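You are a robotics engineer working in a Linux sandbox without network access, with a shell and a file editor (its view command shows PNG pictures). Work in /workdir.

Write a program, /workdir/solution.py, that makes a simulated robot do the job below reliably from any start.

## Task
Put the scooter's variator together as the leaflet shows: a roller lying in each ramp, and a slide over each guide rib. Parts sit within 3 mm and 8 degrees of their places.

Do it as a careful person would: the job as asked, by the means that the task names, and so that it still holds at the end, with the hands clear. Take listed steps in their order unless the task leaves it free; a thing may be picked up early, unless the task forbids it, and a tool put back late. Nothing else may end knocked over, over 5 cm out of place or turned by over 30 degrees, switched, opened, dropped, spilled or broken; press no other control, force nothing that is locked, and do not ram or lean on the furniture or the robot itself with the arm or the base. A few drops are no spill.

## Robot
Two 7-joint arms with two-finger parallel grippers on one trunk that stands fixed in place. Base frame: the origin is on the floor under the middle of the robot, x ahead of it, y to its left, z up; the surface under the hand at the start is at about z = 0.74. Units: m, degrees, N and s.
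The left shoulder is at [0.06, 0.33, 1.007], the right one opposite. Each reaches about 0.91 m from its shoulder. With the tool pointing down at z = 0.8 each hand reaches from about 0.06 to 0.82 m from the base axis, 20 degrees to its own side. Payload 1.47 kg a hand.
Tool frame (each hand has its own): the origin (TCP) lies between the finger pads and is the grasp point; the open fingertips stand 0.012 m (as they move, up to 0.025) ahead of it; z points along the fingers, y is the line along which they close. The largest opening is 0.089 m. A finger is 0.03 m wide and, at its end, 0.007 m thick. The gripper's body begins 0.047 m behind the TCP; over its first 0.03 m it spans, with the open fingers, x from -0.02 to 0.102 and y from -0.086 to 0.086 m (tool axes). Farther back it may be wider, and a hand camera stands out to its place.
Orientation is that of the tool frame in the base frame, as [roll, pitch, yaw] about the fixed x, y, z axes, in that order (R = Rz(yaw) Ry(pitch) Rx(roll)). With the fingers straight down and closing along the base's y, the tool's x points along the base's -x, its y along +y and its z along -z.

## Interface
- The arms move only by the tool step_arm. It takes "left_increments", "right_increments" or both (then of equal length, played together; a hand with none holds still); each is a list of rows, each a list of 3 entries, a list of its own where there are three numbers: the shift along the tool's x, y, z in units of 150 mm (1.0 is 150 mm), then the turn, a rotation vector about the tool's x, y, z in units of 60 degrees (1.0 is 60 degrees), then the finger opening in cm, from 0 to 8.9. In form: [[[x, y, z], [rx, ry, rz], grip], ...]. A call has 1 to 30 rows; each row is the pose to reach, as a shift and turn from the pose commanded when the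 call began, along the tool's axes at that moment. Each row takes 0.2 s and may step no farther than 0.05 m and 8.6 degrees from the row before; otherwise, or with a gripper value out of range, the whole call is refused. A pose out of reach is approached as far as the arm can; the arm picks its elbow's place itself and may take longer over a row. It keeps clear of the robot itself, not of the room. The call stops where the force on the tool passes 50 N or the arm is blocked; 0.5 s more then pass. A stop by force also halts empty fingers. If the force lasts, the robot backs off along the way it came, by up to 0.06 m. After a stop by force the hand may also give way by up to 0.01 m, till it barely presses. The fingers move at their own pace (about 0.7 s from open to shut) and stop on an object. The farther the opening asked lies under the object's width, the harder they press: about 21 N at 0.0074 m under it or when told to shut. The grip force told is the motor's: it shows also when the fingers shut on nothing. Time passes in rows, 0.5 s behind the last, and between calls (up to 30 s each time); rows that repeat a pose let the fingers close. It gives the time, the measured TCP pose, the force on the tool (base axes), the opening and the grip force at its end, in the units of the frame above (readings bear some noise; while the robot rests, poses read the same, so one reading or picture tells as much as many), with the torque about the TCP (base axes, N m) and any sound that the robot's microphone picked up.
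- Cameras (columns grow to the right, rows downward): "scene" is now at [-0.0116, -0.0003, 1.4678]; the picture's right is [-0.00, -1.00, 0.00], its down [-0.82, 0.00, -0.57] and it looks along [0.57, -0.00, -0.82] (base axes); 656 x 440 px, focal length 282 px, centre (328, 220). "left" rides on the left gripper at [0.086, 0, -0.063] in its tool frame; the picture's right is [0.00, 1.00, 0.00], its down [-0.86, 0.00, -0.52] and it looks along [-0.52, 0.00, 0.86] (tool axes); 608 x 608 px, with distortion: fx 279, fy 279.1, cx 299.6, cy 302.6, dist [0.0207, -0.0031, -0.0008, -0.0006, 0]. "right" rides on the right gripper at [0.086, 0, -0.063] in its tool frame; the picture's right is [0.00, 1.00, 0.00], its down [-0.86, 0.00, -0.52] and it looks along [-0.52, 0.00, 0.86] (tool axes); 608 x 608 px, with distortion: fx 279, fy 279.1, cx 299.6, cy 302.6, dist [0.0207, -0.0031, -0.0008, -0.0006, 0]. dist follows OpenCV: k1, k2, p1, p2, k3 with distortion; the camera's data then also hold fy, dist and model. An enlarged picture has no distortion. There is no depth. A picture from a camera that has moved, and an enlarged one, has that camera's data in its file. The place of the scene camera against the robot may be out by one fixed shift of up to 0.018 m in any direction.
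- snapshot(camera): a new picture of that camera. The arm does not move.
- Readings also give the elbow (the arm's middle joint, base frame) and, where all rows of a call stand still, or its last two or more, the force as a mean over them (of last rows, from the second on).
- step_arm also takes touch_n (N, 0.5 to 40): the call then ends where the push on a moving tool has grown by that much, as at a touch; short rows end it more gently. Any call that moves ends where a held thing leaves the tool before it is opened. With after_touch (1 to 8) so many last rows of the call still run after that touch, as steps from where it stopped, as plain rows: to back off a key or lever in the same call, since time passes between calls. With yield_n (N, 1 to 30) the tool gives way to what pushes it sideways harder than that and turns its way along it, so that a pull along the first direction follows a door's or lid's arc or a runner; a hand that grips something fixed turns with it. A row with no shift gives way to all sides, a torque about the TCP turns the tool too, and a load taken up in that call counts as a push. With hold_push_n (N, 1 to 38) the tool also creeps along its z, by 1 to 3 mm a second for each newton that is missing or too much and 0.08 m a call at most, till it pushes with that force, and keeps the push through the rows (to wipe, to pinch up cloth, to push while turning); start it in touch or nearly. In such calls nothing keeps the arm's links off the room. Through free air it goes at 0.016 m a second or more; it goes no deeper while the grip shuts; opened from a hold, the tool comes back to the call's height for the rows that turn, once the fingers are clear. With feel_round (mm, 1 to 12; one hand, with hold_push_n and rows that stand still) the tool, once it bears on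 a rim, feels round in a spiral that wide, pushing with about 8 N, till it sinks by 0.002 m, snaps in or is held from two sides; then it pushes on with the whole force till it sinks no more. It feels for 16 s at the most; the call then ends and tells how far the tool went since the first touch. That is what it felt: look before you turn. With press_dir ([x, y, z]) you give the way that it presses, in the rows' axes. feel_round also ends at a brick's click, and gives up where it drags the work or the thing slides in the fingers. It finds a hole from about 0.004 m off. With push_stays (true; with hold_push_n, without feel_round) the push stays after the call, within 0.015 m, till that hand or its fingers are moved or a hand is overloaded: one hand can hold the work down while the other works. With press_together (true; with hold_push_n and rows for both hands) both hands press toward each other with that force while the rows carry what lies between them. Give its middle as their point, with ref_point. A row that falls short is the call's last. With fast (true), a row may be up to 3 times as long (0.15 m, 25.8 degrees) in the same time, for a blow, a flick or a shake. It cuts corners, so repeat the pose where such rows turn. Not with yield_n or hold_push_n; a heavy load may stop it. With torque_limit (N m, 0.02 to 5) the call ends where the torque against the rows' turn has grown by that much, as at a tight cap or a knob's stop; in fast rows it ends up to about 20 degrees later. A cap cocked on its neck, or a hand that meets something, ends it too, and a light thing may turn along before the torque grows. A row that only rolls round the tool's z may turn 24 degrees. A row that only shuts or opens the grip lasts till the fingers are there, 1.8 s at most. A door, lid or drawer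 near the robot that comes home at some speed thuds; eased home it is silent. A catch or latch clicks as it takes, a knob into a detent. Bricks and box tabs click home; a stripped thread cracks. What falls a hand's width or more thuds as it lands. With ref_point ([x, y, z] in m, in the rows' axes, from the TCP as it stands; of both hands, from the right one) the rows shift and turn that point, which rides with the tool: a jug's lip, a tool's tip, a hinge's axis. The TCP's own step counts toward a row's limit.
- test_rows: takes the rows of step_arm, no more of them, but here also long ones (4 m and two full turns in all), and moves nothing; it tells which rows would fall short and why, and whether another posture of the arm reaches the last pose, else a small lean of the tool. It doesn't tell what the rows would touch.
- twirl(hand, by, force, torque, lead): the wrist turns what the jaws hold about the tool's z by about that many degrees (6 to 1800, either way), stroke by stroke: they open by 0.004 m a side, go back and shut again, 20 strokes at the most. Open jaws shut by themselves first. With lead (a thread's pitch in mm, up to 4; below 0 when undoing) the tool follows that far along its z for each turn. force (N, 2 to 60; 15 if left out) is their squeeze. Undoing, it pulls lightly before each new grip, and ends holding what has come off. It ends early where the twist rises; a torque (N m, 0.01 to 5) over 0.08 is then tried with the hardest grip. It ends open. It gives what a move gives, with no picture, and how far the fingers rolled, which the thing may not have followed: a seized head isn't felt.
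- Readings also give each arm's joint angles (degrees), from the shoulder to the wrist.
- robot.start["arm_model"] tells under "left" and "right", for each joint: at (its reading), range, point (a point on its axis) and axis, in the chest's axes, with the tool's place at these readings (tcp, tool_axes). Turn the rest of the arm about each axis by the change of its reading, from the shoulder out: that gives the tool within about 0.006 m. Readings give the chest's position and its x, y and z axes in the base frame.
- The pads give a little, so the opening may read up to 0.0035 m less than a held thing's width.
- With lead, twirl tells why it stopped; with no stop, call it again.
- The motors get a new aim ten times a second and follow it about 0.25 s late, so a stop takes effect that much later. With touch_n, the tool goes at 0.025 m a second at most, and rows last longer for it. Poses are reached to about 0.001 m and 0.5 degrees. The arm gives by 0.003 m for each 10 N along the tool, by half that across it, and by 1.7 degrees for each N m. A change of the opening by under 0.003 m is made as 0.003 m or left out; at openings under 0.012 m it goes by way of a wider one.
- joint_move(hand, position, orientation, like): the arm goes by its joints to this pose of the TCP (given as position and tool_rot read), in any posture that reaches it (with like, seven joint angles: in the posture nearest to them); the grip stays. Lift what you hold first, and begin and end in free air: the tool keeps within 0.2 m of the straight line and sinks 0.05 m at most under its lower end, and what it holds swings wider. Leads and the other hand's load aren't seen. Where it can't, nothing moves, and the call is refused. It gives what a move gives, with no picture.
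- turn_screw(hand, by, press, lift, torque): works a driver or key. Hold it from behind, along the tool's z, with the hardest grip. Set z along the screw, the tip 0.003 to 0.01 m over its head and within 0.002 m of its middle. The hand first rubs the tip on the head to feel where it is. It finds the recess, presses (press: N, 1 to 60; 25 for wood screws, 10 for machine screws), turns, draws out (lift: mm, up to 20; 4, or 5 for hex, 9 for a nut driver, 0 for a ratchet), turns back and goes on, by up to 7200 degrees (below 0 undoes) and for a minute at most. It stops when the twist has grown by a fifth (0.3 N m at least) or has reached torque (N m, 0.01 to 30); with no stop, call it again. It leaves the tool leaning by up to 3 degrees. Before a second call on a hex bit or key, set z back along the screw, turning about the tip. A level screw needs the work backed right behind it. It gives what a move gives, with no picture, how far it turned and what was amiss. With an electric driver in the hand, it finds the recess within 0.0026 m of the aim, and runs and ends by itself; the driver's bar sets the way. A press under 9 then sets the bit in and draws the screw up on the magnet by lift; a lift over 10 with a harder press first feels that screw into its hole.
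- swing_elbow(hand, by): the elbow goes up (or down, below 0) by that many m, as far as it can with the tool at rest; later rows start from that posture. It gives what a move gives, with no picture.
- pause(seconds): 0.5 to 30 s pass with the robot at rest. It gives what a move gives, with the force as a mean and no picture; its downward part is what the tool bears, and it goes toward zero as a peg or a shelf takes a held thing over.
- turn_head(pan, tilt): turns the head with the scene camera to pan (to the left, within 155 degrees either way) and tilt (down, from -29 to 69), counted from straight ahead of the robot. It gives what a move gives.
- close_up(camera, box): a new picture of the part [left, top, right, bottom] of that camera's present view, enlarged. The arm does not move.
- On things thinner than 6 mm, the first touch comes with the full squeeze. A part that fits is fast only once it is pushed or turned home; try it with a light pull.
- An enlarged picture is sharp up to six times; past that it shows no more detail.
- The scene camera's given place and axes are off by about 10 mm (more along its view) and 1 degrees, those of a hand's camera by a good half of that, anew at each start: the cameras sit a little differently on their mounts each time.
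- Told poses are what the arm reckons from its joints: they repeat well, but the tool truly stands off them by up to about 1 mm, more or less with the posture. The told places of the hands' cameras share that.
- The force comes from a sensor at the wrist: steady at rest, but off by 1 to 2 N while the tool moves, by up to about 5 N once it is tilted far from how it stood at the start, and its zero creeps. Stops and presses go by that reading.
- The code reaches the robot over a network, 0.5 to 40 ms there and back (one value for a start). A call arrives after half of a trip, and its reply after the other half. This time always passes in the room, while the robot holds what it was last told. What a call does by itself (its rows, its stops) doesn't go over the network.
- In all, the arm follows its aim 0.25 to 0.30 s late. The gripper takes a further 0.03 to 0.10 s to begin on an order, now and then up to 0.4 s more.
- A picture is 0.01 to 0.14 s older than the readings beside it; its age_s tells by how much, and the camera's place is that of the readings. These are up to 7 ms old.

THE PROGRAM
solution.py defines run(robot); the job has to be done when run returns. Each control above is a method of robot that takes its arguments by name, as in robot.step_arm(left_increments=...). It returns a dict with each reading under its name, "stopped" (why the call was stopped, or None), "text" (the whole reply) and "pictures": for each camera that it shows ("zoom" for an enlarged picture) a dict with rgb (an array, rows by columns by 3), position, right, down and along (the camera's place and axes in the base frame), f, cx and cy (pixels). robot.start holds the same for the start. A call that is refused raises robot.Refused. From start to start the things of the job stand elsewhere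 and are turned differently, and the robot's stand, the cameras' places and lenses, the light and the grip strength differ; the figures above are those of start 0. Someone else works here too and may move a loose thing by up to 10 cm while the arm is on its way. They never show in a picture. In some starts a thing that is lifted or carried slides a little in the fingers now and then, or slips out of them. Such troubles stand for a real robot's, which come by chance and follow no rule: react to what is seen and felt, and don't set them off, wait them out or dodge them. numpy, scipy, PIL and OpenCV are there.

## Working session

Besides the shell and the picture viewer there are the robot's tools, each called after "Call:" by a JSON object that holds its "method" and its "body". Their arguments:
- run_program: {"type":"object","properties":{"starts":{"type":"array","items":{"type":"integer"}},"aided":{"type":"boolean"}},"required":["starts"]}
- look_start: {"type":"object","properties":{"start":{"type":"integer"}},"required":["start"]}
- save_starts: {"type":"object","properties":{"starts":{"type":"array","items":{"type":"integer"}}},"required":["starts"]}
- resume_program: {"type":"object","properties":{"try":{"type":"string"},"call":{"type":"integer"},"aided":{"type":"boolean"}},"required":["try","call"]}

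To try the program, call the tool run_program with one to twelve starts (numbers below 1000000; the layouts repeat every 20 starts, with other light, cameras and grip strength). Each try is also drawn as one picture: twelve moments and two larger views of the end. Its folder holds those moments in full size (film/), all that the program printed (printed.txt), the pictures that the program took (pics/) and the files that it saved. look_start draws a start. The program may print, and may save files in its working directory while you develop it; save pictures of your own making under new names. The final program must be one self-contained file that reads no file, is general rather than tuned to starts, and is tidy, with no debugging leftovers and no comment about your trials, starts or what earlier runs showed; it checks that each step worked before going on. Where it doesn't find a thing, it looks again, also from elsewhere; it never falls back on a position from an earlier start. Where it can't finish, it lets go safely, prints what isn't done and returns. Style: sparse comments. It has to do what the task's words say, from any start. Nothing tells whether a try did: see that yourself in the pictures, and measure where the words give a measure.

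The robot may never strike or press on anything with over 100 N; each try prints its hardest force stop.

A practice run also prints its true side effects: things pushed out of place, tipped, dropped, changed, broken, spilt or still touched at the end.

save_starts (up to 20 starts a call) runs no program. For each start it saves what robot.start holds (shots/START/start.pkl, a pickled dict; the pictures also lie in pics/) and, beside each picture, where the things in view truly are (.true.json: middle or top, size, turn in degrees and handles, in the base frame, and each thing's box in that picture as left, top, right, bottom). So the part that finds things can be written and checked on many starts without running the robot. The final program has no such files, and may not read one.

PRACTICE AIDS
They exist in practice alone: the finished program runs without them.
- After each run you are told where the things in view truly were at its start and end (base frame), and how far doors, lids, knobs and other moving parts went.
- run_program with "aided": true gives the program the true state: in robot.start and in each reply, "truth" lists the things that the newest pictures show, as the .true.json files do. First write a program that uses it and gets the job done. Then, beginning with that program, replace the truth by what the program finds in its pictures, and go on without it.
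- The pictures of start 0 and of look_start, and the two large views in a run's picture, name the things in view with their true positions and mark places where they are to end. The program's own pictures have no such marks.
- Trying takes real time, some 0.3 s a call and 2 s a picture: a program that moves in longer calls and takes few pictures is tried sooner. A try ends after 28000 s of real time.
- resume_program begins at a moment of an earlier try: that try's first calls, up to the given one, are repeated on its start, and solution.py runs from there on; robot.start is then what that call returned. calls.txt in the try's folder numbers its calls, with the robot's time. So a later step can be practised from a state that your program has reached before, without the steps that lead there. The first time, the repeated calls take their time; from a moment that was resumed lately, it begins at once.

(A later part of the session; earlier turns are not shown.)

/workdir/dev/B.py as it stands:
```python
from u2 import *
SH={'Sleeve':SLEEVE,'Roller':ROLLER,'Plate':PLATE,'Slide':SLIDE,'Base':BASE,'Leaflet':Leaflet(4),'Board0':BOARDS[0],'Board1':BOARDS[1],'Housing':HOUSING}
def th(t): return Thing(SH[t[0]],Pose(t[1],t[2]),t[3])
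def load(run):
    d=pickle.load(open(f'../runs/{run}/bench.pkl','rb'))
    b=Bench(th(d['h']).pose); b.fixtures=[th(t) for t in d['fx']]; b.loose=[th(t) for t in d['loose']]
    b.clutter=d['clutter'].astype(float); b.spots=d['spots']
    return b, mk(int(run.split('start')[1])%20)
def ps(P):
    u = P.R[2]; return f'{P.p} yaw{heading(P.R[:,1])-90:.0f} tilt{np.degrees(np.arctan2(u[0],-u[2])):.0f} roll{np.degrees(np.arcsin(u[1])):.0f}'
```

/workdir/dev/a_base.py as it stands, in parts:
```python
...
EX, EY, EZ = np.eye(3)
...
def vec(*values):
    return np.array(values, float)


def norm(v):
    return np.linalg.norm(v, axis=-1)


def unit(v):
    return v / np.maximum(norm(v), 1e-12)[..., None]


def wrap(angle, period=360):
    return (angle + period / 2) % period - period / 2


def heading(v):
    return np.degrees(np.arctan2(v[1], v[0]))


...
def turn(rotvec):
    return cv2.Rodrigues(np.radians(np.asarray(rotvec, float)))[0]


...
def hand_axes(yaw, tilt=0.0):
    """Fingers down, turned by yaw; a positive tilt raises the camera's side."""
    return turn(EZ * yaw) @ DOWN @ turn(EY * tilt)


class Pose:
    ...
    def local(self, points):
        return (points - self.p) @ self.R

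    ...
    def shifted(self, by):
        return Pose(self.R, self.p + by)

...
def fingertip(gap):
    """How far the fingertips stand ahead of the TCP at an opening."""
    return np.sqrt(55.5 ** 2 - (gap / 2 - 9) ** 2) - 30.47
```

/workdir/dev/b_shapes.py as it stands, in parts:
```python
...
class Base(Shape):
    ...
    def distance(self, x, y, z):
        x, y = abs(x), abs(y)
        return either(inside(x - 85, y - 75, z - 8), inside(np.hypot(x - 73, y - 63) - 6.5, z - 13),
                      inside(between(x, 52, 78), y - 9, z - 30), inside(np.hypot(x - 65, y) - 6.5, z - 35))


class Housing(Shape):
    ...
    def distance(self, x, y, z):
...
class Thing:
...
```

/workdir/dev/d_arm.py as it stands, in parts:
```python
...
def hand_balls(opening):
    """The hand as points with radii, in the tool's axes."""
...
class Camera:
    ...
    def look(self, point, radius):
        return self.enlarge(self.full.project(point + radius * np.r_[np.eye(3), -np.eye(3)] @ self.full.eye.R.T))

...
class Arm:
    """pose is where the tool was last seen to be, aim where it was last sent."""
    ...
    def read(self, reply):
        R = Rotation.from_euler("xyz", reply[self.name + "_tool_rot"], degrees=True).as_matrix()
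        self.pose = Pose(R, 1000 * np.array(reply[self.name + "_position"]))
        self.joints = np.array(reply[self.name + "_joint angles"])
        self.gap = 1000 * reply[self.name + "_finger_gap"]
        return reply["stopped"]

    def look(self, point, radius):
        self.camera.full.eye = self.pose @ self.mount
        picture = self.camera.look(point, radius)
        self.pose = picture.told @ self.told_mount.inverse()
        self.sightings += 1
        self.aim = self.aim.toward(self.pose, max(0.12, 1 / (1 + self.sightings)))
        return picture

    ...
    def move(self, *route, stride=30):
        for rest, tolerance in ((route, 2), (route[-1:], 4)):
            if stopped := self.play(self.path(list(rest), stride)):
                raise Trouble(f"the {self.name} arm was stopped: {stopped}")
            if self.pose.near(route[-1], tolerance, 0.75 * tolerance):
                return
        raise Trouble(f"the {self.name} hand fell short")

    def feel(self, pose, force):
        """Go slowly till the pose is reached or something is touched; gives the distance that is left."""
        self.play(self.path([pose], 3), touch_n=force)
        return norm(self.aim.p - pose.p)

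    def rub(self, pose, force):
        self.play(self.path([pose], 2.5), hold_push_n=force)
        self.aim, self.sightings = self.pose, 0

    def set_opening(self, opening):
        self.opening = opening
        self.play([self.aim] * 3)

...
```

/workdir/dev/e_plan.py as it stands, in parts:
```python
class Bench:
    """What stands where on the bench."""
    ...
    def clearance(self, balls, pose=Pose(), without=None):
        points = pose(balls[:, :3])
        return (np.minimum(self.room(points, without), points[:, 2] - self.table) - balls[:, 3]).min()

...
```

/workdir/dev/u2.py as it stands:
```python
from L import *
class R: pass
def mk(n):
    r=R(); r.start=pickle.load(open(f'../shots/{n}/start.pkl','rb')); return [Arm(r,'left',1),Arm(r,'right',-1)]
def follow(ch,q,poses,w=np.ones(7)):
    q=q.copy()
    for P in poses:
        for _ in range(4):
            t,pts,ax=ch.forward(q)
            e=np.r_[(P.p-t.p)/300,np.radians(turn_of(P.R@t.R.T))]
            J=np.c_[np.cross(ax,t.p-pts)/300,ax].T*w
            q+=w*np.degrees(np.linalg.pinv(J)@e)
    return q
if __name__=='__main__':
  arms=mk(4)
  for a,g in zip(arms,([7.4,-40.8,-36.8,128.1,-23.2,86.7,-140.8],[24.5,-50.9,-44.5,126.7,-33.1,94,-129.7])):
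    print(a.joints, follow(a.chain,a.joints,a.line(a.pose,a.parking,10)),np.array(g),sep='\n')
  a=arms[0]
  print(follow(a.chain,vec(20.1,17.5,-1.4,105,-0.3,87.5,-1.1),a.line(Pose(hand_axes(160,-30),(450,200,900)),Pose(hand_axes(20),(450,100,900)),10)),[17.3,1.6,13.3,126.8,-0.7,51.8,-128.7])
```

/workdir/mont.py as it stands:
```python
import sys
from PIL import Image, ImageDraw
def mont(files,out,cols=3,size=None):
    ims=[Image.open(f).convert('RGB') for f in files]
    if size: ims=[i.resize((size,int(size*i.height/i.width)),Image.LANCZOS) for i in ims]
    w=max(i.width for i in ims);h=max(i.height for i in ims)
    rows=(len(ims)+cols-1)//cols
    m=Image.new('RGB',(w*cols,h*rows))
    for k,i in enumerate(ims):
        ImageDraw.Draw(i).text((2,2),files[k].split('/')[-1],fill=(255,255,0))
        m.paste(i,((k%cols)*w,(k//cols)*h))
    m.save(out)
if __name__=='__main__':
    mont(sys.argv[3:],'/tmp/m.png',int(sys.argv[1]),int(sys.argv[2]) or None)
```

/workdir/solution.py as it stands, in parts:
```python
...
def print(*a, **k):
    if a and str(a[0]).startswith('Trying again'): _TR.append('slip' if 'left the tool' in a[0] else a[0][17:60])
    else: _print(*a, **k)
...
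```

```bash
cd /workdir; for s in 0 1 5 7 11 13; do echo == $s; awk '/FAULT/{n=9} n>0 && /FAULT|LOOSE|SEATED|plan take|TROUBLE|examine/{print; n--}' runs/017_start$s/log.txt | grep -v "slipped" | sed -E 's/ +/ /g' | cut -c1-130 | awk '/FAULT/{s=0} !s{print} /SEATED/{s=1}'; done; ls runs/017_start1/*.jpg | tail -8; ls runs/017_start13/*.jpg | tail -8
```

```text
== 0
[106 c48] FAULT roller [36.3 -6.5 90.6]
[121 c61] examine Roller [581.3 17.5 757.1] up[-0.0, 1.0, -0.01] yaw19 s0.93 c1.0 d [-1.1 -0.6 1.3] 
[121 c62] plan take a roller cost7.3 1.0s left [592.7 21.4 782.7] yaw19 tilt-0 roll0 w14 open19.0 clr2.5
[137 c63] note Roller r25.50 a-30.1 z39.64 zaxis-120.0/89.8 yaw-30.0 SEATED
[278 c96] FAULT slide [-28.7 -42.6 99.6]
[292 c105] examine Slide [430.5 33.6 748.4] up[-0.01, -0.0, 1.0] yaw-103 s0.95 c1.0 d [ 0.3 -0.5 0.3] 
[292 c105] plan take a slide cost0.7 0.1s left [430.7 34.5 774.4] yaw77 tilt0 roll0 w17.7 open29.7 clr6.0
[308 c107] note Slide r39.72 a-120.0 z53.99 zaxis88.1/0.5 yaw-120.1 SEATED
== 1
[88 c41] FAULT roller [-44.9 5.1 91.5]
[102 c52] note Roller r25.91 a-151.8 z43.60 zaxis-60.2/40.6 yaw29.8 LOOSE
[105 c53] examine Roller [474.1 -57.7 782.4] up[0.0, 0.67, 0.74] yaw60 s0.84 c1.0 d [-0.1 0.1 -1.1] 
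[105 c53] note Roller r25.91 a-151.4 z42.65 zaxis-59.9/41.9 yaw30.1 LOOSE
[105 c70] plan take a roller cost47.3 16.2s right [476.5 -53.6 811. ] yaw-120 tilt15 roll-0 w18 open23.0 clr0.9
[111 c70] TROUBLE the right arm was stopped: stopped in row 7 (right hand): the held thing left the tool; the commanded pose is no
[125 c82] note Roller r27.63 a-151.2 z43.49 zaxis-60.0/37.4 yaw30.0 LOOSE
[128 c83] examine Roller [473.6 -59.4 782.4] up[0.0, 0.63, 0.78] yaw60 s0.86 c1.0 d [-0.1 -0.1 -1.2] 
== 5
[67 c45] FAULT roller [ 0. 30.4 92. ]
[83 c60] note Roller r25.84 a90.4 z39.19 zaxis0.1/89.3 yaw90.1 SEATED
[301 c126] FAULT slide [43. 5.3 99.5]
[315 c134] examine Slide [554.6 140. 755. ] up[1.0, -0.0, -0.01] yaw-119 s0.95 c1.0 d [-1.2 0.1 1. ] 
[315 c135] plan take a slide cost23.7 0.7s left [551.7 127.7 778.8] yaw77 tilt-15 roll0 w17.7 open29.7 clr2.8
[331 c137] examine Slide [620.4 306.5 748.3] up[-0.0, 0.01, 1.0] yaw180 s0.95 c1.0 d [-4.4 -0.3 -0.7] 
[333 c138] examine Slide [620.2 306.5 747.8] up[-0.0, 0.01, 1.0] yaw180 s0.96 c1.0 d [-0.1 -0. -0.5] 
[333 c138] plan take a slide cost0.6 0.1s left [621.1 306.5 773.8] yaw-180 tilt0 roll-0 w17.7 open29.7 clr6.0
[349 c141] note Slide r40.13 a-0.2 z53.66 zaxis-129.5/0.7 yaw0.2 SEATED
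== 7
[84 c44] FAULT roller [-25.2 14.1 78.9]
[101 c57] note Roller r26.05 a150.0 z39.23 zaxis59.8/90.8 yaw149.8 SEATED
== 11
[158 c53] FAULT roller [ 22.6 -13.7 75. ]
[172 c66] note Roller r25.87 a-29.7 z39.19 zaxis-120.2/88.9 yaw-30.2 SEATED
[204 c73] FAULT slide [-37.7 22.3 100.9]
[218 c84] examine Slide [414. 118.1 747.3] up[-0.0, -1.0, 0.0] yaw-26 s0.86 c1.0 d [-0.3 0.6 -1. ] 
[218 c85] plan take a slide cost20.6 0.8s left [421.2 133.2 770.9] yaw64 tilt45 roll-0 w12.5 open24.5 clr4.8
[234 c86] examine Slide [396.9 30.4 747.4] up[-0.01, 0.0, 1.0] yaw-59 s0.97 c1.0 d [-4.6 -1.8 -1.8] 
[236 c87] examine Slide [396.9 30.6 747.3] up[-0.01, 0.0, 1.0] yaw-59 s0.96 c1.0 d [ 0. 0.1 -0.1] 
[236 c87] plan take a slide cost0.6 0.1s left [396.4 31.3 773.3] yaw-239 tilt0 roll-0 w17.7 open29.7 clr6.0
[252 c89] note Slide r39.70 a-119.3 z53.96 zaxis12.5/0.6 yaw-119.6 SEATED
== 13
[89 c42] FAULT roller [-36.5 23.5 92.7]
[103 c54] note Roller r27.27 a146.8 z43.00 zaxis-120.1/46.3 yaw-30.1 LOOSE
[106 c56] examine Roller [410.7 -34. 782.3] up[-0.0, 0.73, 0.69] yaw0 s0.83 c1.0 d [-0.1 0.2 0.9] 
[106 c56] note Roller r27.40 a146.5 z43.82 zaxis-119.7/46.4 yaw-29.6 LOOSE
[106 c73] plan take a roller cost45.1 17.0s DRAG left [410.7 -34. 817.3] yaw15 tilt0 roll0 [-4.8 -1.3 0. ] [-4.8 -1.3 0. ]
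[118 c75] examine Roller [408.6 -33.8 782.6] up[-0.0, 0.71, 0.71] yaw0 s0.89 c1.0 d [4.2 1.4 0.2] 
[118 c75] note Roller r28.26 a147.2 z43.49 zaxis-119.8/45.1 yaw-29.7 LOOSE
[123 c77] examine Roller [408.4 -33.9 782.4] up[-0.0, 0.71, 0.71] yaw0 s0.86 c1.0 d [-0.2 -0.1 -0.2] 
runs/017_start1/f654_exam.jpg
runs/017_start1/f656_refi.jpg
runs/017_start1/f657_conf.jpg
runs/017_start1/f657_exam.jpg
runs/017_start1/f659_clos.jpg
runs/017_start1/f667_refi.jpg
runs/017_start1/f668_conf.jpg
runs/017_start1/f668_exam.jpg
runs/017_start13/f660_exam.jpg
runs/017_start13/f662_refi.jpg
runs/017_start13/f663_conf.jpg
runs/017_start13/f663_exam.jpg
runs/017_start13/f665_clos.jpg
runs/017_start13/f673_refi.jpg
runs/017_start13/f674_conf.jpg
runs/017_start13/f674_exam.jpg
```

```bash
cd /workdir; python3 mont.py 2 480 runs/017_start1/f105_exam.jpg runs/017_start1/f668_exam.jpg runs/017_start13/f106_exam.jpg runs/017_start13/f665_clos.jpg; grep -E "^\[(10[5-9]|11[01]) " runs/017_start1/log.txt | cut -c1-150; grep -E "feel|plan take" runs/017_start13/log.txt | tail -6 | cut -c1-150
```

```text
[105 c53]     confirm s0.40 c1.0 d [0.1 0.1 0. ] [0.1 0.1 0.8]
[105 c53]     examine Roller [474.1 -57.7 782.4] up[0.0, 0.67, 0.74] yaw60 s0.84 c1.0 d [-0.1  0.1 -1.1] 
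[105 c53] note Roller r25.91 a-151.4 z42.65 zaxis-59.9/41.9 yaw30.1 LOOSE
[105 c70]   plan take a roller cost47.3 16.2s right [476.5 -53.6 811. ] yaw-120 tilt15 roll-0 w18 open23.0 clr0.9
[107 c70]     close_i s0.85 c1.0 d [-0.  -0.2 -0. ] [-0.  -0.  -0.4]
[109 c70] feel left0.0 err[-0.2  0.8  0.1] F[0.1, 0.3, 0.4] q[ 46.  14. -13. 133.  26.  22. -49.]
[110 c70] set_opening 10 gap15.2 F[-1.2, 1.4, 4.2] sq15.7
[111 c70]   STOP stopped in row 7 (right hand): the held thing left the tool; the commanded pose is now the measured one
[111 c70] TROUBLE the right arm was stopped: stopped in row 7 (right hand): the held thing left the tool; the commanded pose is now the measured one [
[633 c1085]   plan take a roller cost65.3 39.0s DRAG right [412.  -37.8 817.1] yaw-60 tilt0 roll0 [-4.3 -2.5  0. ] [-4.3 -2.5  0. ]
[638 c1085] feel left3.6 err[-0.2  0.5  3.6] F[-0.9, 0.1, 1.1] q[ 35.  11.   5. 130.  -1.  39. -79.]
[647 c1122]   plan take a roller cost65.4 34.0s DRAG left [402.2 -38.7 817.1] yaw30 tilt0 roll0 [-4.3 -2.5  0. ] [-4.3 -2.5  0. ]
[654 c1123] feel left3.6 err[0.3 0.5 3.6] F[0.4, 0.0, 0.3] q[  47.   18.   -0.  120.    0.   42. -102.]
[663 c1164]   plan take a roller cost66.2 38.0s DRAG left [403.6 -42.1 817.1] yaw60 tilt0 roll0 [-3.5 -3.5  0. ] [-3.5 -3.5  0. ]
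[668 c1164] feel left3.9 err[ 0.3 -0.6  3.8] F[0.6, -0.3, 0.4] q[ 48.  19.  -0. 119.   0.  42. -73.]
```

View /tmp/m.png

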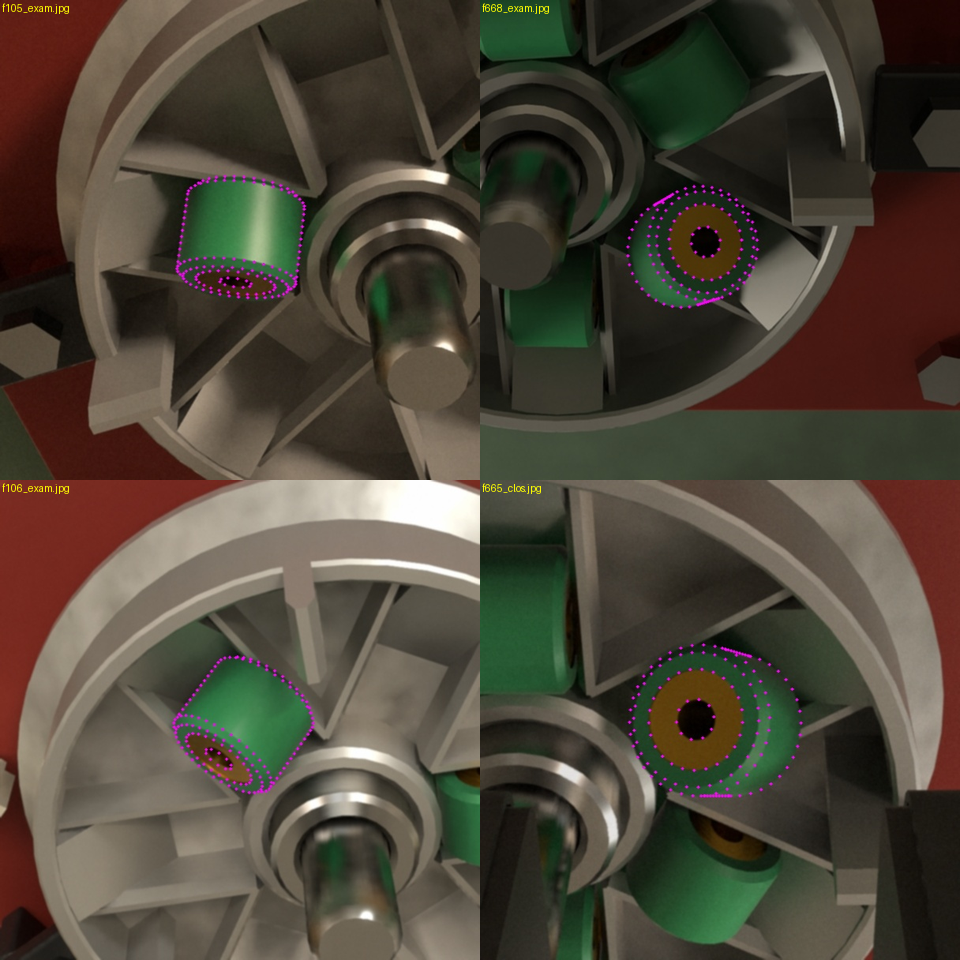

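```bash
cd /workdir/dev; cat > x_exp0.py <<'E'

import pickle
np.set_printoptions(suppress=True, precision=1, linewidth=200)
class Px:
    def __init__(s, r, n): s.r = r; s.start = pickle.load(open(f'/workdir/shots/{n}/start.pkl', 'rb')); s.Refused = r.Refused
    def __getattr__(s, k):
        def f(**a): s.last = getattr(s.r, k)(**a); return s.last
        return f
def setup(robot, n, H):
    r = Px(robot, n); arms = [Arm(r, 'left', 1), Arm(r, 'right', -1)]; now = r.pause(seconds=0.5)
    for a in arms: a.read(now); a.aim = a.pose
    return r, min(arms, key=lambda a: norm(a.pose.p - H))
N = [0]
def see(arm, H, a0, tag=''):
    p = H + turn(EZ * a0) @ vec(28, 0, 43); pic = arm.look(p, 32); N[0] += 1
    cv2.imwrite(f'e{N[0]:02d}.jpg', pic.rgb[..., ::-1].clip(0, 255).astype('u1'))
    print(N[0], tag, 'gap', round(arm.gap, 1), arm.robot.last.get(arm.name + '_wrist_force', ''))
E
cat > x_exp.py <<'E'
def run(robot):
    H = vec(487, -35, 739.5); r, arm = setup(robot, 1, H); a0 = -120
    C = Pose(turn(EZ * a0), H)      # channel frame
    s = 1                            # upper end face leans toward s*y
    P = lambda x, y, z, gap, yaw: C @ Pose(hand_axes(yaw), (x, y, z + fingertip(gap)))
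    yaw = min((0, 180), key=lambda y: abs(wrap(heading(P(0,0,0,0,y).R[:,0]) - heading(arm.pose.R[:,0]))))
    arm.opening = 0
    arm.move(P(26, 0, 85, 0, yaw)); see(arm, H, a0)
    arm.move(P(24, 0, 60, 0, yaw))
    print(arm.feel(P(24, 0, 50, 0, yaw), 3)); see(arm, H, a0)
    for k in range(2):
        arm.rub(arm.aim.shifted(C.R @ vec(0, 4 * s, 0)), 4); print(C.local(arm.pose.p), r.last[arm.name + '_wrist_force']); see(arm, H, a0)
    arm.move(arm.aim.shifted(30 * EZ), stride=6); arm.set_opening(60); see(arm, H, a0)
E
cat a_base.py b_shapes.py c_vision.py d_arm.py x_exp0.py x_exp.py > ../solution.py; grep -E "measure_h" ../runs/017_start1/log.txt ../runs/017_start13/log.txt | cut -c1-110
```

```text
../runs/017_start1/log.txt:[16 c8] measure_housing [486.4 -35.7 739. ] 30.0 white[179.4 170.  148.9] [215.  21
../runs/017_start1/log.txt:[28 c11] measure_housing [487.8 -35.6 739.7] 29.9 white[192.8 170.  140.2] [215.  2
../runs/017_start13/log.txt:[16 c9] measure_housing [436.2 -35.3 739.1] 29.9 white[181.3 170.  153.1] [186.1 1
../runs/017_start13/log.txt:[29 c12] measure_housing [437.6 -35.9 738. ] 29.9 white[178.8 170.  154.4] [186.1 
```

Call:
{"method": "resume_program", "body": {"try": "017_start1", "call": 105}}

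```text
start 1: the program ran to its end; ended at 227 s after 14 calls; force stops 0; side effects: none; picture: runs/018_start1/film.png
truly, at the start (base frame, m): green roller middle [0.39, -0.037, 0.749], turned 157.0 degrees; green roller middle [0.411, 0.327, 0.749], turned 2.0 degrees; green roller middle [0.614, 0.205, 0.749], turned 19.0 degrees; green roller middle [0.342, 0.121, 0.758], turned 54.0 degrees; green roller middle [0.318, -0.042, 0.749], turned 100.0 degrees; green roller middle [0.297, 0.209, 0.749], turned 153.0 degrees; steel sleeve middle [0.351, 0.006, 0.759], turned -140.0 degrees; ramp plate middle [0.539, -0.265, 0.764], turned 163.0 degrees; white slide middle [0.275, -0.228, 0.748], turned -15.0 degrees; white slide middle [0.341, 0.057, 0.748], turned -52.0 degrees; white slide middle [0.479, -0.142, 0.748], turned 166.0 degrees; slide board middle [0.447, -0.272, 0.748], turned -79.0 degrees; roller board middle [0.437, 0.165, 0.746], turned -90.0 degrees; orange plug middle [0.479, -0.418, 0.746], turned -90.0 degrees; orange lead middle [0.369, -0.442, 0.742]; orange plug middle [0.479, -0.466, 0.746], turned -90.0 degrees
truly, at the end (base frame, m): green roller middle [0.39, -0.037, 0.749], turned 157.0 degrees; green roller middle [0.411, 0.327, 0.749], turned 2.0 degrees; green roller middle [0.614, 0.205, 0.749], turned 19.0 degrees; green roller middle [0.342, 0.121, 0.758], turned 54.0 degrees; green roller middle [0.473, -0.057, 0.783], turned 77.0 degrees; green roller middle [0.474, -0.013, 0.779], turned 121.0 degrees; steel sleeve middle [0.487, -0.035, 0.769], turned -115.0 degrees; ramp plate middle [0.539, -0.265, 0.764], turned 163.0 degrees; white slide middle [0.275, -0.228, 0.748], turned -15.0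 degrees; white slide middle [0.341, 0.057, 0.748], turned -52.0 degrees; white slide middle [0.479, -0.142, 0.748], turned 166.0 degrees; leaflet middle [0.708, -0.076, 0.873], turned -90.0 degrees; slide board middle [0.447, -0.272, 0.748], turned -79.0 degrees; roller board middle [0.437, 0.165, 0.746], turned -90.0 degrees; dust cover middle [0.487, 0.705, 0.867], turned -90.0 degrees; perished brown damper middle [0.367, 0.505, 0.753], turned -20.0 degrees
1  gap 0.0 
4.28920478259718
2  gap 0.0 
[23.   2.8 78.5] [-2.5, 1.3, 5.1]
3  gap 0.0 
[23.7  8.5 74.2] [0.6, -0.4, 0.6]
4  gap 0.0 
5  gap 60.5
```

```bash
cd /workdir; python3 mont.py 5 260 runs/018_start1/e0*.jpg
```

```text
(no output)
```

View /tmp/m.png

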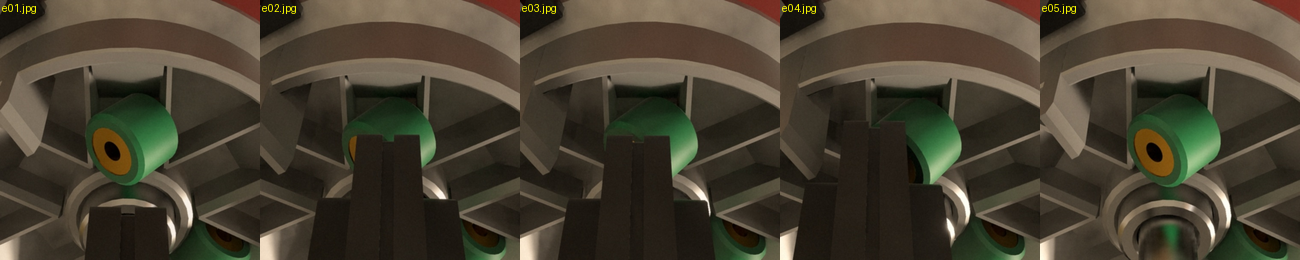

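```bash
cd /workdir/dev; python3 - <<'E'
s=open('x_exp.py').read()
s=s[:s.index('    arm.opening = 0')]+'''    arm.opening = 0
    arm.move(P(26, -16, 85, 0, yaw))
    arm.move(P(24, -16, 60, 0, yaw))
    print(arm.feel(P(24, -16, 51, 0, yaw), 3)); see(arm, H, a0)
    for y in (-11, -8, -5, -2):
        print(arm.feel(P(24, y, 51, 0, yaw), 12), C.local(arm.pose.p), r.last[arm.name + '_wrist_force']); see(arm, H, a0)
    arm.move(arm.aim.shifted(30 * EZ), stride=6); arm.set_opening(60); see(arm, H, a0)
'''
open('x_exp.py','w').write(s)
E
cat a_base.py b_shapes.py c_vision.py d_arm.py x_exp0.py x_exp.py > ../solution.py
```

```text
(no output)
```

Call:
{"method": "resume_program", "body": {"try": "017_start1", "call": 105}}

```text
start 1: the program ran to its end; ended at 231 s after 17 calls; force stops 0; side effects: none; picture: runs/019_start1/film.png
truly, at the start (base frame, m): green roller middle [0.39, -0.037, 0.749], turned 157.0 degrees; green roller middle [0.411, 0.327, 0.749], turned 2.0 degrees; green roller middle [0.614, 0.205, 0.749], turned 19.0 degrees; green roller middle [0.342, 0.121, 0.758], turned 54.0 degrees; green roller middle [0.318, -0.042, 0.749], turned 100.0 degrees; green roller middle [0.297, 0.209, 0.749], turned 153.0 degrees; steel sleeve middle [0.351, 0.006, 0.759], turned -140.0 degrees; ramp plate middle [0.539, -0.265, 0.764], turned 163.0 degrees; white slide middle [0.275, -0.228, 0.748], turned -15.0 degrees; white slide middle [0.341, 0.057, 0.748], turned -52.0 degrees; white slide middle [0.479, -0.142, 0.748], turned 166.0 degrees; slide board middle [0.447, -0.272, 0.748], turned -79.0 degrees; roller board middle [0.437, 0.165, 0.746], turned -90.0 degrees; orange plug middle [0.479, -0.418, 0.746],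 turned -90.0 degrees; orange lead middle [0.369, -0.442, 0.742]; orange plug middle [0.479, -0.466, 0.746], turned -90.0 degrees
truly, at the end (base frame, m): green roller middle [0.39, -0.037, 0.749], turned 157.0 degrees; green roller middle [0.411, 0.327, 0.749], turned 2.0 degrees; green roller middle [0.614, 0.205, 0.749], turned 19.0 degrees; green roller middle [0.342, 0.121, 0.758], turned 54.0 degrees; green roller middle [0.474, -0.057, 0.783], turned 79.0 degrees; green roller middle [0.474, -0.013, 0.779], turned 121.0 degrees; steel sleeve middle [0.487, -0.035, 0.769], turned -115.0 degrees; ramp plate middle [0.539, -0.265, 0.764], turned 163.0 degrees; white slide middle [0.275, -0.228, 0.748], turned -15.0 degrees; white slide middle [0.341, 0.057, 0.748], turned -52.0 degrees; white slide middle [0.479, -0.142, 0.748], turned 166.0 degrees; leaflet middle [0.708, -0.076, 0.873], turned -90.0 degrees; slide board middle [0.447, -0.272, 0.748], turned -79.0 degrees; roller board middle [0.437, 0.165, 0.746], turned -90.0 degrees; dust cover middle [0.487, 0.705, 0.867], turned -90.0 degrees; perished brown damper middle [0.367, 0.505, 0.753], turned -20.0 degrees
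0.0
1  gap 0.0 
0.0 [ 23.7 -11.6  75.3] [0.1, 0.1, 0.1]
2  gap 0.0 
2.4181534798987983 [ 23.2 -10.2  76. ] [-2.8, 1.2, 2.3]
3  gap 0.0 
4.8114025051774805 [21.6 -7.8 78.4] [-7.0, 3.1, 8.2]
4  gap 0.0 
8.436018454784238 [21.7  1.3 82.7] [0.1, -0.2, 0.2]
5  gap 0.0 
6  gap 60.5
```

```bash
cd /workdir; python3 mont.py 6 220 runs/019_start1/e0*.jpg
```

```text
(no output)
```

View /tmp/m.png

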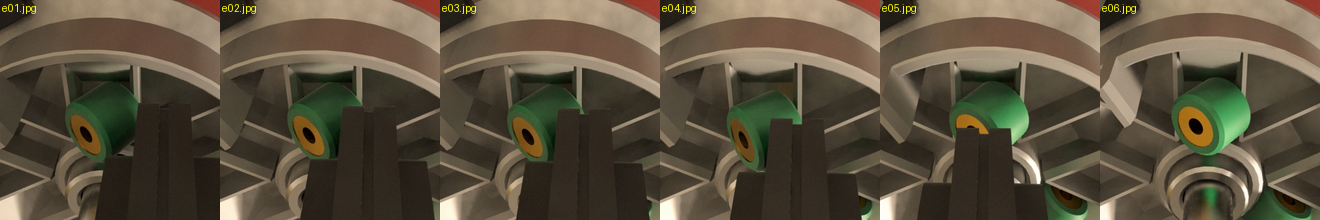

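```bash
cd /workdir/dev; cat > w1.py <<'E'
from B import *
b=Bench(Pose(turn(EZ*-90),(0,0,0))); b.seated[SLEEVE,0]=SLEEVE.seats[0]
b=Bench(Pose(turn(EZ*30),(0,0,0))); b.seated[SLEEVE,0]=SLEEVE.seats[0]
for k in range(5): b.seated[ROLLER,k]=ROLLER.seats[k]
for s in (1,-1):
  part=Thing(ROLLER,Pose(turn(EX*-45*s),(25.9,-1*s,43)),1)
  for yaw in (60,75,90,105,120):
    res=[]
    for off in np.arange(-14,15,2):
      for d in (10,10.5,11,12):
        R=turn(EZ*(yaw-90)); tool=Pose(hand_axes(yaw),part.pose.p*(1,1,0)+R@vec(20-d,off,49+fingertip(40)))
        bl=hand_balls(40); res.append((min(b.clearance(bl,tool),(part.distance(tool(bl[:,:3]))-bl[:,3]).min()).round(1),off,d))
    print(s,yaw,[(float(c),int(o),d) for c,o,d in res if c>0.5])
E
python3 w1.py | cut -c1-200
```

```text
1 60 [(0.8, 8, 10), (0.8, 10, 10), (0.8, 10, 10.5), (0.8, 10, 11), (0.8, 10, 12), (0.8, 12, 10), (0.8, 12, 10.5), (0.8, 12, 11), (0.8, 12, 12), (0.8, 14, 10), (0.8, 14, 10.5), (0.8, 14, 11), (0.8, 14,
1 75 [(0.6, 10, 10), (0.6, 10, 10.5), (0.8, 12, 10), (0.8, 12, 10.5), (0.8, 12, 11), (0.8, 14, 10), (0.8, 14, 10.5), (0.8, 14, 11), (0.8, 14, 12)]
1 90 []
1 105 [(0.8, -14, 10), (0.8, -14, 10.5), (0.8, -14, 11), (0.8, -14, 12), (0.8, -12, 10), (0.8, -12, 10.5), (0.8, -12, 11), (0.8, -10, 10), (0.7, -10, 10.5)]
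1 120 [(0.9, -14, 10), (0.9, -14, 10.5), (0.9, -14, 11), (0.9, -14, 12), (0.8, -12, 10), (0.8, -12, 10.5), (0.8, -12, 11), (0.8, -12, 12), (0.8, -10, 10), (0.8, -10, 10.5), (0.8, -10, 11), (0.8, -10, 
-1 60 [(0.8, 8, 10), (0.8, 8, 10.5), (0.8, 8, 11), (0.8, 10, 10), (0.8, 10, 10.5), (0.8, 10, 11), (0.8, 10, 12), (0.8, 12, 10), (0.8, 12, 10.5), (0.8, 12, 11), (0.8, 12, 12), (0.9, 14, 10), (0.9, 14, 
-1 75 [(0.8, 10, 10), (0.7, 10, 10.5), (0.8, 12, 10), (0.8, 12, 10.5), (0.8, 12, 11), (0.8, 14, 10), (0.8, 14, 10.5), (0.8, 14, 11), (0.8, 14, 12)]
-1 90 []
-1 105 [(0.8, -14, 10), (0.8, -14, 10.5), (0.8, -14, 11), (0.8, -14, 12), (0.8, -12, 10), (0.8, -12, 10.5), (0.8, -12, 11), (0.6, -10, 10), (0.6, -10, 10.5)]
-1 120 [(0.8, -14, 10), (0.8, -14, 10.5), (0.8, -14, 11), (0.8, -14, 12), (0.8, -12, 10), (0.8, -12, 10.5), (0.8, -12, 11), (0.8, -12, 12), (0.8, -10, 10), (0.8, -10, 10.5), (0.8, -10, 11), (0.8, -10,
```

```bash
cd /workdir/dev; cat > x_exp.py <<'E'
def run(robot):
    H = vec(487, -35, 739.5); r, arm = setup(robot, 1, H); a0 = -120
    C = Pose(turn(EZ * a0), H)
    def P(x, z, a, off, gap=40, d=11.5):
        return C @ Pose(hand_axes(a + 90), vec(x, -1, 0) + turn(EZ * a) @ vec(gap / 2 - d, off, z + fingertip(gap)))
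    arm.opening = 40
    for a, off in ((-30, 10), (30, -10)):
        arm.move(P(26, 85, a, off)); arm.move(P(26, 60, a, off))
        print(arm.feel(P(26, 49, a, off), 3)); see(arm, H, a0)
        for x in (32, 36, 40):
            print(arm.feel(P(x, 49 if x < 33 else 47, a, off), 10), C.local(arm.pose.p), r.last[arm.name + '_wrist_force']); see(arm, H, a0)
        arm.move(arm.aim.shifted(30 * EZ), stride=6); see(arm, H, a0)
E
cat a_base.py b_shapes.py c_vision.py d_arm.py x_exp0.py x_exp.py > ../solution.py
```

```text
(no output)
```

Call:
{"method": "resume_program", "body": {"try": "017_start1", "call": 105}}

```text
start 1: the program crashed; ended at 221 s after 12 calls; force stops 1, the hardest at 54 N; side effects: none; picture: runs/020_start1/film.png
truly, at the start (base frame, m): green roller middle [0.39, -0.037, 0.749], turned 157.0 degrees; green roller middle [0.411, 0.327, 0.749], turned 2.0 degrees; green roller middle [0.614, 0.205, 0.749], turned 19.0 degrees; green roller middle [0.342, 0.121, 0.758], turned 54.0 degrees; green roller middle [0.318, -0.042, 0.749], turned 100.0 degrees; green roller middle [0.297, 0.209, 0.749], turned 153.0 degrees; steel sleeve middle [0.351, 0.006, 0.759], turned -140.0 degrees; ramp plate middle [0.539, -0.265, 0.764], turned 163.0 degrees; white slide middle [0.275, -0.228, 0.748], turned -15.0 degrees; white slide middle [0.341, 0.057, 0.748], turned -52.0 degrees; white slide middle [0.479, -0.142, 0.748], turned 166.0 degrees; slide board middle [0.447, -0.272, 0.748], turned -79.0 degrees; roller board middle [0.437, 0.165, 0.746], turned -90.0 degrees; orange plug middle [0.479, -0.418, 0.746], turned -90.0 degrees; orange lead middle [0.369, -0.442, 0.742]; orange plug middle [0.479, -0.466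, 0.746], turned -90.0 degrees
truly, at the end (base frame, m): green roller middle [0.39, -0.037, 0.749], turned 157.0 degrees; green roller middle [0.411, 0.327, 0.749], turned 2.0 degrees; green roller middle [0.342, 0.121, 0.758], turned 54.0 degrees; green roller middle [0.472, -0.058, 0.783], turned 72.0 degrees; green roller middle [0.474, -0.013, 0.779], turned 121.0 degrees; steel sleeve middle [0.487, -0.035, 0.769], turned -115.0 degrees; ramp plate middle [0.539, -0.265, 0.764], turned 163.0 degrees; white slide middle [0.275, -0.228, 0.748], turned -15.0 degrees; white slide middle [0.341, 0.057, 0.748], turned -52.0 degrees; white slide middle [0.479, -0.142, 0.748], turned 166.0 degrees; slide board middle [0.447, -0.272, 0.748], turned -79.0 degrees; leaflet middle [0.708, -0.076, 0.873], turned -90.0 degrees; roller board middle [0.437, 0.165, 0.746], turned -90.0 degrees; dust cover middle [0.487, 0.705, 0.867], turned -90.0 degrees; perished brown damper middle [0.367, 0.505, 0.753], turned -20.0 degrees; sprocket carrier middle [0.487, 0.705, 0.836], turned -90.0 degrees
0.0
1  gap 40.3 
0.0 [44.3  3.6 72.9] [1.3, 0.9, 1.1]
2  gap 40.3 
3.487202177853084 [46.2  4.2 73.5] [2.9, 2.6, 3.5]
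3  gap 41.3 
5.473350158699765 [47.5  4.2 73.4] [9.2, 8.5, 3.5]
4  gap 42.9 
Traceback (most recent call last):
  File "solution.py", line 955, in run
    arm.move(arm.aim.shifted(30 * EZ), stride=6); see(arm, H, a0)
    ~~~~~~~~^^^^^^^^^^^^^^^^^^^^^^^^^^^^^^^^^^^^
  File "solution.py", line 876, in move
    raise Trouble(f"the {self.name} arm was stopped: {stopped}")
<run_path>.Trouble: the right arm was stopped: stopped in row 6 (right hand): the force on the tool passed its limit at 54 N (the readings are from after the stop); the commanded pose is now the measured one
```

```bash
cd /workdir; python3 mont.py 5 240 runs/020_start1/e*.jpg
```

```text
(no output)
```

View /tmp/m.png

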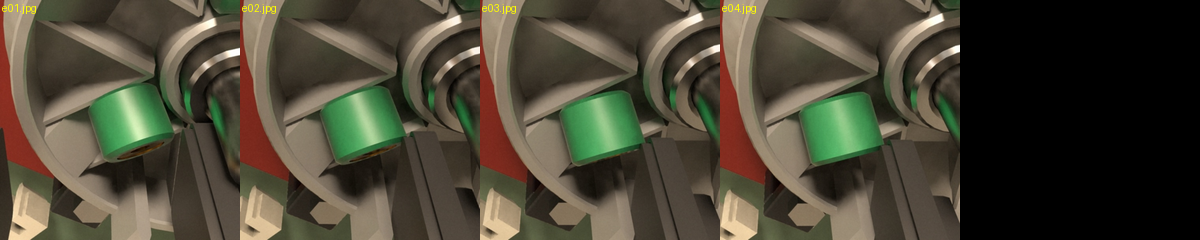

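```bash
cd /workdir/dev; cat > w2.py <<'E'
from B import *
b=Bench(Pose(turn(EZ*30),(0,0,0))); b.seated[SLEEVE,0]=SLEEVE.seats[0]
for k in range(5): b.seated[ROLLER,k]=ROLLER.seats[k]
bl=hand_balls(0)
for s in (1,-1):
  part=Thing(ROLLER,Pose(turn(EX*-43*s),(26,-1*s,43)),1)
  axis=part.pose.R[:,2]; low=unit(np.cross(axis,np.cross(axis,EZ))); pt=part.pose.p+7*axis+5*low; print(pt)
  way=-unit(axis+EZ)
  for tilt in (15,30,45):
    res=[]
    for yaw in range(0,360,15):
      for off in (-6,-3,0,3,6):
        R=hand_axes(yaw,tilt); tool=Pose(R,pt-R@vec(-14,off,fingertip(0)-1))
        c=min(b.clearance(bl,tool.shifted(d*way)) for d in (-20,-10,0,3)); c2=(part.distance(tool(bl[:,:3]))-bl[:,3]).min()
        if c>0.5 and c2>-1.2: res.append((yaw,off,float(c.round(1)),float(c2.round(1))))
    print(s,tilt,res)
E
python3 w2.py | cut -c1-400
```

```text
[26.   7.4 44.7]
1 15 []
1 30 []
1 45 [(90, -3, 0.7, -1.0), (270, 3, 0.7, -1.0)]
[26.  -7.4 44.7]
-1 15 [(90, 3, 0.6, -0.2), (90, 6, 0.6, -0.2)]
-1 30 [(30, 6, 0.6, -0.7), (45, 6, 0.7, -0.8), (60, 6, 0.7, -0.8), (75, 6, 0.7, -0.7), (90, 0, 0.6, -0.6), (90, 3, 1.0, -0.6), (90, 6, 1.0, -0.6), (165, -6, 0.5, -0.6), (180, -6, 0.7, -0.9), (195, -6, 0.7, -1.1)]
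-1 45 [(15, 6, 1.1, -0.8), (30, 6, 1.1, -1.0), (45, 6, 1.1, -1.1), (60, 6, 1.1, -1.2), (75, 6, 1.1, -1.1), (90, -3, 0.7, -1.0), (90, 0, 1.3, -1.0), (90, 3, 1.3, -1.0), (90, 6, 1.3, -1.0), (225, -6, 1.1, -1.1), (240, -6, 1.1, -1.2), (255, -6, 1.1, -1.1), (270, -6, 1.3, -1.0), (270, -3, 1.3, -1.0), (270, 0, 1.3, -1.0), (270, 3, 0.7, -1.0)]
```

```bash
cd /workdir/dev; sed -i 's/for d in (-20,-10,0,3)/for d in (-20,-10,0,1.5)/; s/range(0,360,15)/range(0,360,5)/; s/(15,30,45)/(15,25,35,45)/; s/for s in (1,-1)/for s in (1,)/; s/c>0.5/c>0.2/' w2.py; python3 w2.py | cut -c1-500
```

```text
[26.   7.4 44.7]
1 15 []
1 25 []
1 35 [(260, 3, 0.4, -1.2), (265, 3, 0.5, -1.0), (270, 3, 0.3, -0.7), (275, 0, 0.3, -1.1), (275, 3, 0.3, -1.1)]
1 45 [(85, -3, 1.3, -1.2), (90, -3, 1.7, -1.0), (265, 3, 1.3, -1.2), (270, 3, 1.7, -1.0)]
```

```bash
cd /workdir/dev; cat > x_exp.py <<'E'
def run(robot):
    H = vec(487.8, -35.3, 739.5); r, arm = setup(robot, 1, H); a0 = -120
    C = Pose(turn(EZ * a0), H); s = 1
    def P(y, z, gap, yaw, x=18, lean=18):
        return C @ Pose(turn(lean * EY) @ hand_axes(yaw), (x, s * (y - gap / 2), z)) @ Pose(None, -fingertip(gap) * EZ)
    yaw = min((0, 180), key=lambda y: abs(wrap(heading(P(0,0,0,y).R[:,0]) - heading(arm.pose.R[:,0]))))
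    arm.opening = 70
    arm.move(P(6, 85, 70, yaw)); arm.move(P(6, 60, 70, yaw)); see(arm, H, a0)
    for y, z in ((6, 50), (6, 47), (5, 45.5), (4, 45)):
        print(arm.feel(P(y, z, 70, yaw), 12), C.local(arm.pose(fingertip(70) * EZ)) + (0, 35, 0), r.last[arm.name + '_wrist_force']); see(arm, H, a0)
    arm.move(P(8, 60, 70, yaw), stride=4); see(arm, H, a0)
    arm.opening = 20
    arm.move(P(10, 60, 20, yaw)); arm.set_opening(20)
    print(arm.feel(P(9, 51, 20, yaw), 6)); see(arm, H, a0)
    arm.set_opening(12); see(arm, H, a0)
    arm.set_opening(16)
    arm.move(arm.aim.shifted(30 * EZ), stride=6); see(arm, H, a0)
E
cat a_base.py b_shapes.py c_vision.py d_arm.py x_exp0.py x_exp.py > ../solution.py
```

```text
(no output)
```

Call:
{"method": "resume_program", "body": {"try": "017_start1", "call": 105}}

```text
start 1: the program ran to its end; ended at 236 s after 24 calls; force stops 0; side effects: none; picture: runs/021_start1/film.png
truly, at the start (base frame, m): green roller middle [0.39, -0.037, 0.749], turned 157.0 degrees; green roller middle [0.411, 0.327, 0.749], turned 2.0 degrees; green roller middle [0.614, 0.205, 0.749], turned 19.0 degrees; green roller middle [0.342, 0.121, 0.758], turned 54.0 degrees; green roller middle [0.318, -0.042, 0.749], turned 100.0 degrees; green roller middle [0.297, 0.209, 0.749], turned 153.0 degrees; steel sleeve middle [0.351, 0.006, 0.759], turned -140.0 degrees; ramp plate middle [0.539, -0.265, 0.764], turned 163.0 degrees; white slide middle [0.275, -0.228, 0.748], turned -15.0 degrees; white slide middle [0.341, 0.057, 0.748], turned -52.0 degrees; white slide middle [0.479, -0.142, 0.748], turned 166.0 degrees; slide board middle [0.447, -0.272, 0.748], turned -79.0 degrees; roller board middle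 [0.437, 0.165, 0.746], turned -90.0 degrees; orange plug middle [0.479, -0.418, 0.746], turned -90.0 degrees; orange lead middle [0.369, -0.442, 0.742]; orange plug middle [0.479, -0.466, 0.746], turned -90.0 degrees
truly, at the end (base frame, m): green roller middle [0.39, -0.037, 0.749], turned 157.0 degrees; green roller middle [0.411, 0.327, 0.749], turned 2.0 degrees; green roller middle [0.614, 0.205, 0.749], turned 19.0 degrees; green roller middle [0.342, 0.121, 0.758], turned 54.0 degrees; green roller middle [0.474, -0.057, 0.779], turned 59.0 degrees; green roller middle [0.474, -0.013, 0.779], turned 121.0 degrees; steel sleeve middle [0.487, -0.035, 0.769], turned -115.0 degrees; ramp plate middle [0.539, -0.265, 0.764], turned 163.0 degrees; white slide middle [0.275, -0.228, 0.748], turned -15.0 degrees; white slide middle [0.341, 0.057, 0.748], turned -52.0 degrees; white slide middle [0.479, -0.142, 0.748], turned 166.0 degrees; leaflet middle [0.708, -0.076, 0.873], turned -90.0 degrees; slide board middle [0.447, -0.272, 0.748], turned -79.0 degrees; roller board middle [0.437, 0.165, 0.746], turned -90.0 degrees; dust cover middle [0.487, 0.705, 0.867], turned -90.0 degrees; perished brown damper middle [0.367, 0.505, 0.753], turned -20.0 degrees
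1  gap 70.1 
0.0 [17.5  5.5 50.1] [0.1, 0.5, 0.8]
2  gap 70.1 
0.0 [17.6  5.6 46.5] [0.6, 0.2, 1.1]
3  gap 70.1 
0.0 [17.9  5.2 46. ] [2.1, -0.4, 2.0]
4  gap 70.4 
0.0 [17.8  5.2 45.8] [2.6, -1.5, 2.7]
5  gap 70.7 
6  gap 70.1 
0.0
7  gap 20.0 
8  gap 15.2 
9  gap 16.0
```

```bash
cd /workdir; python3 mont.py 5 240 runs/021_start1/e*.jpg
```

```text
(no output)
```

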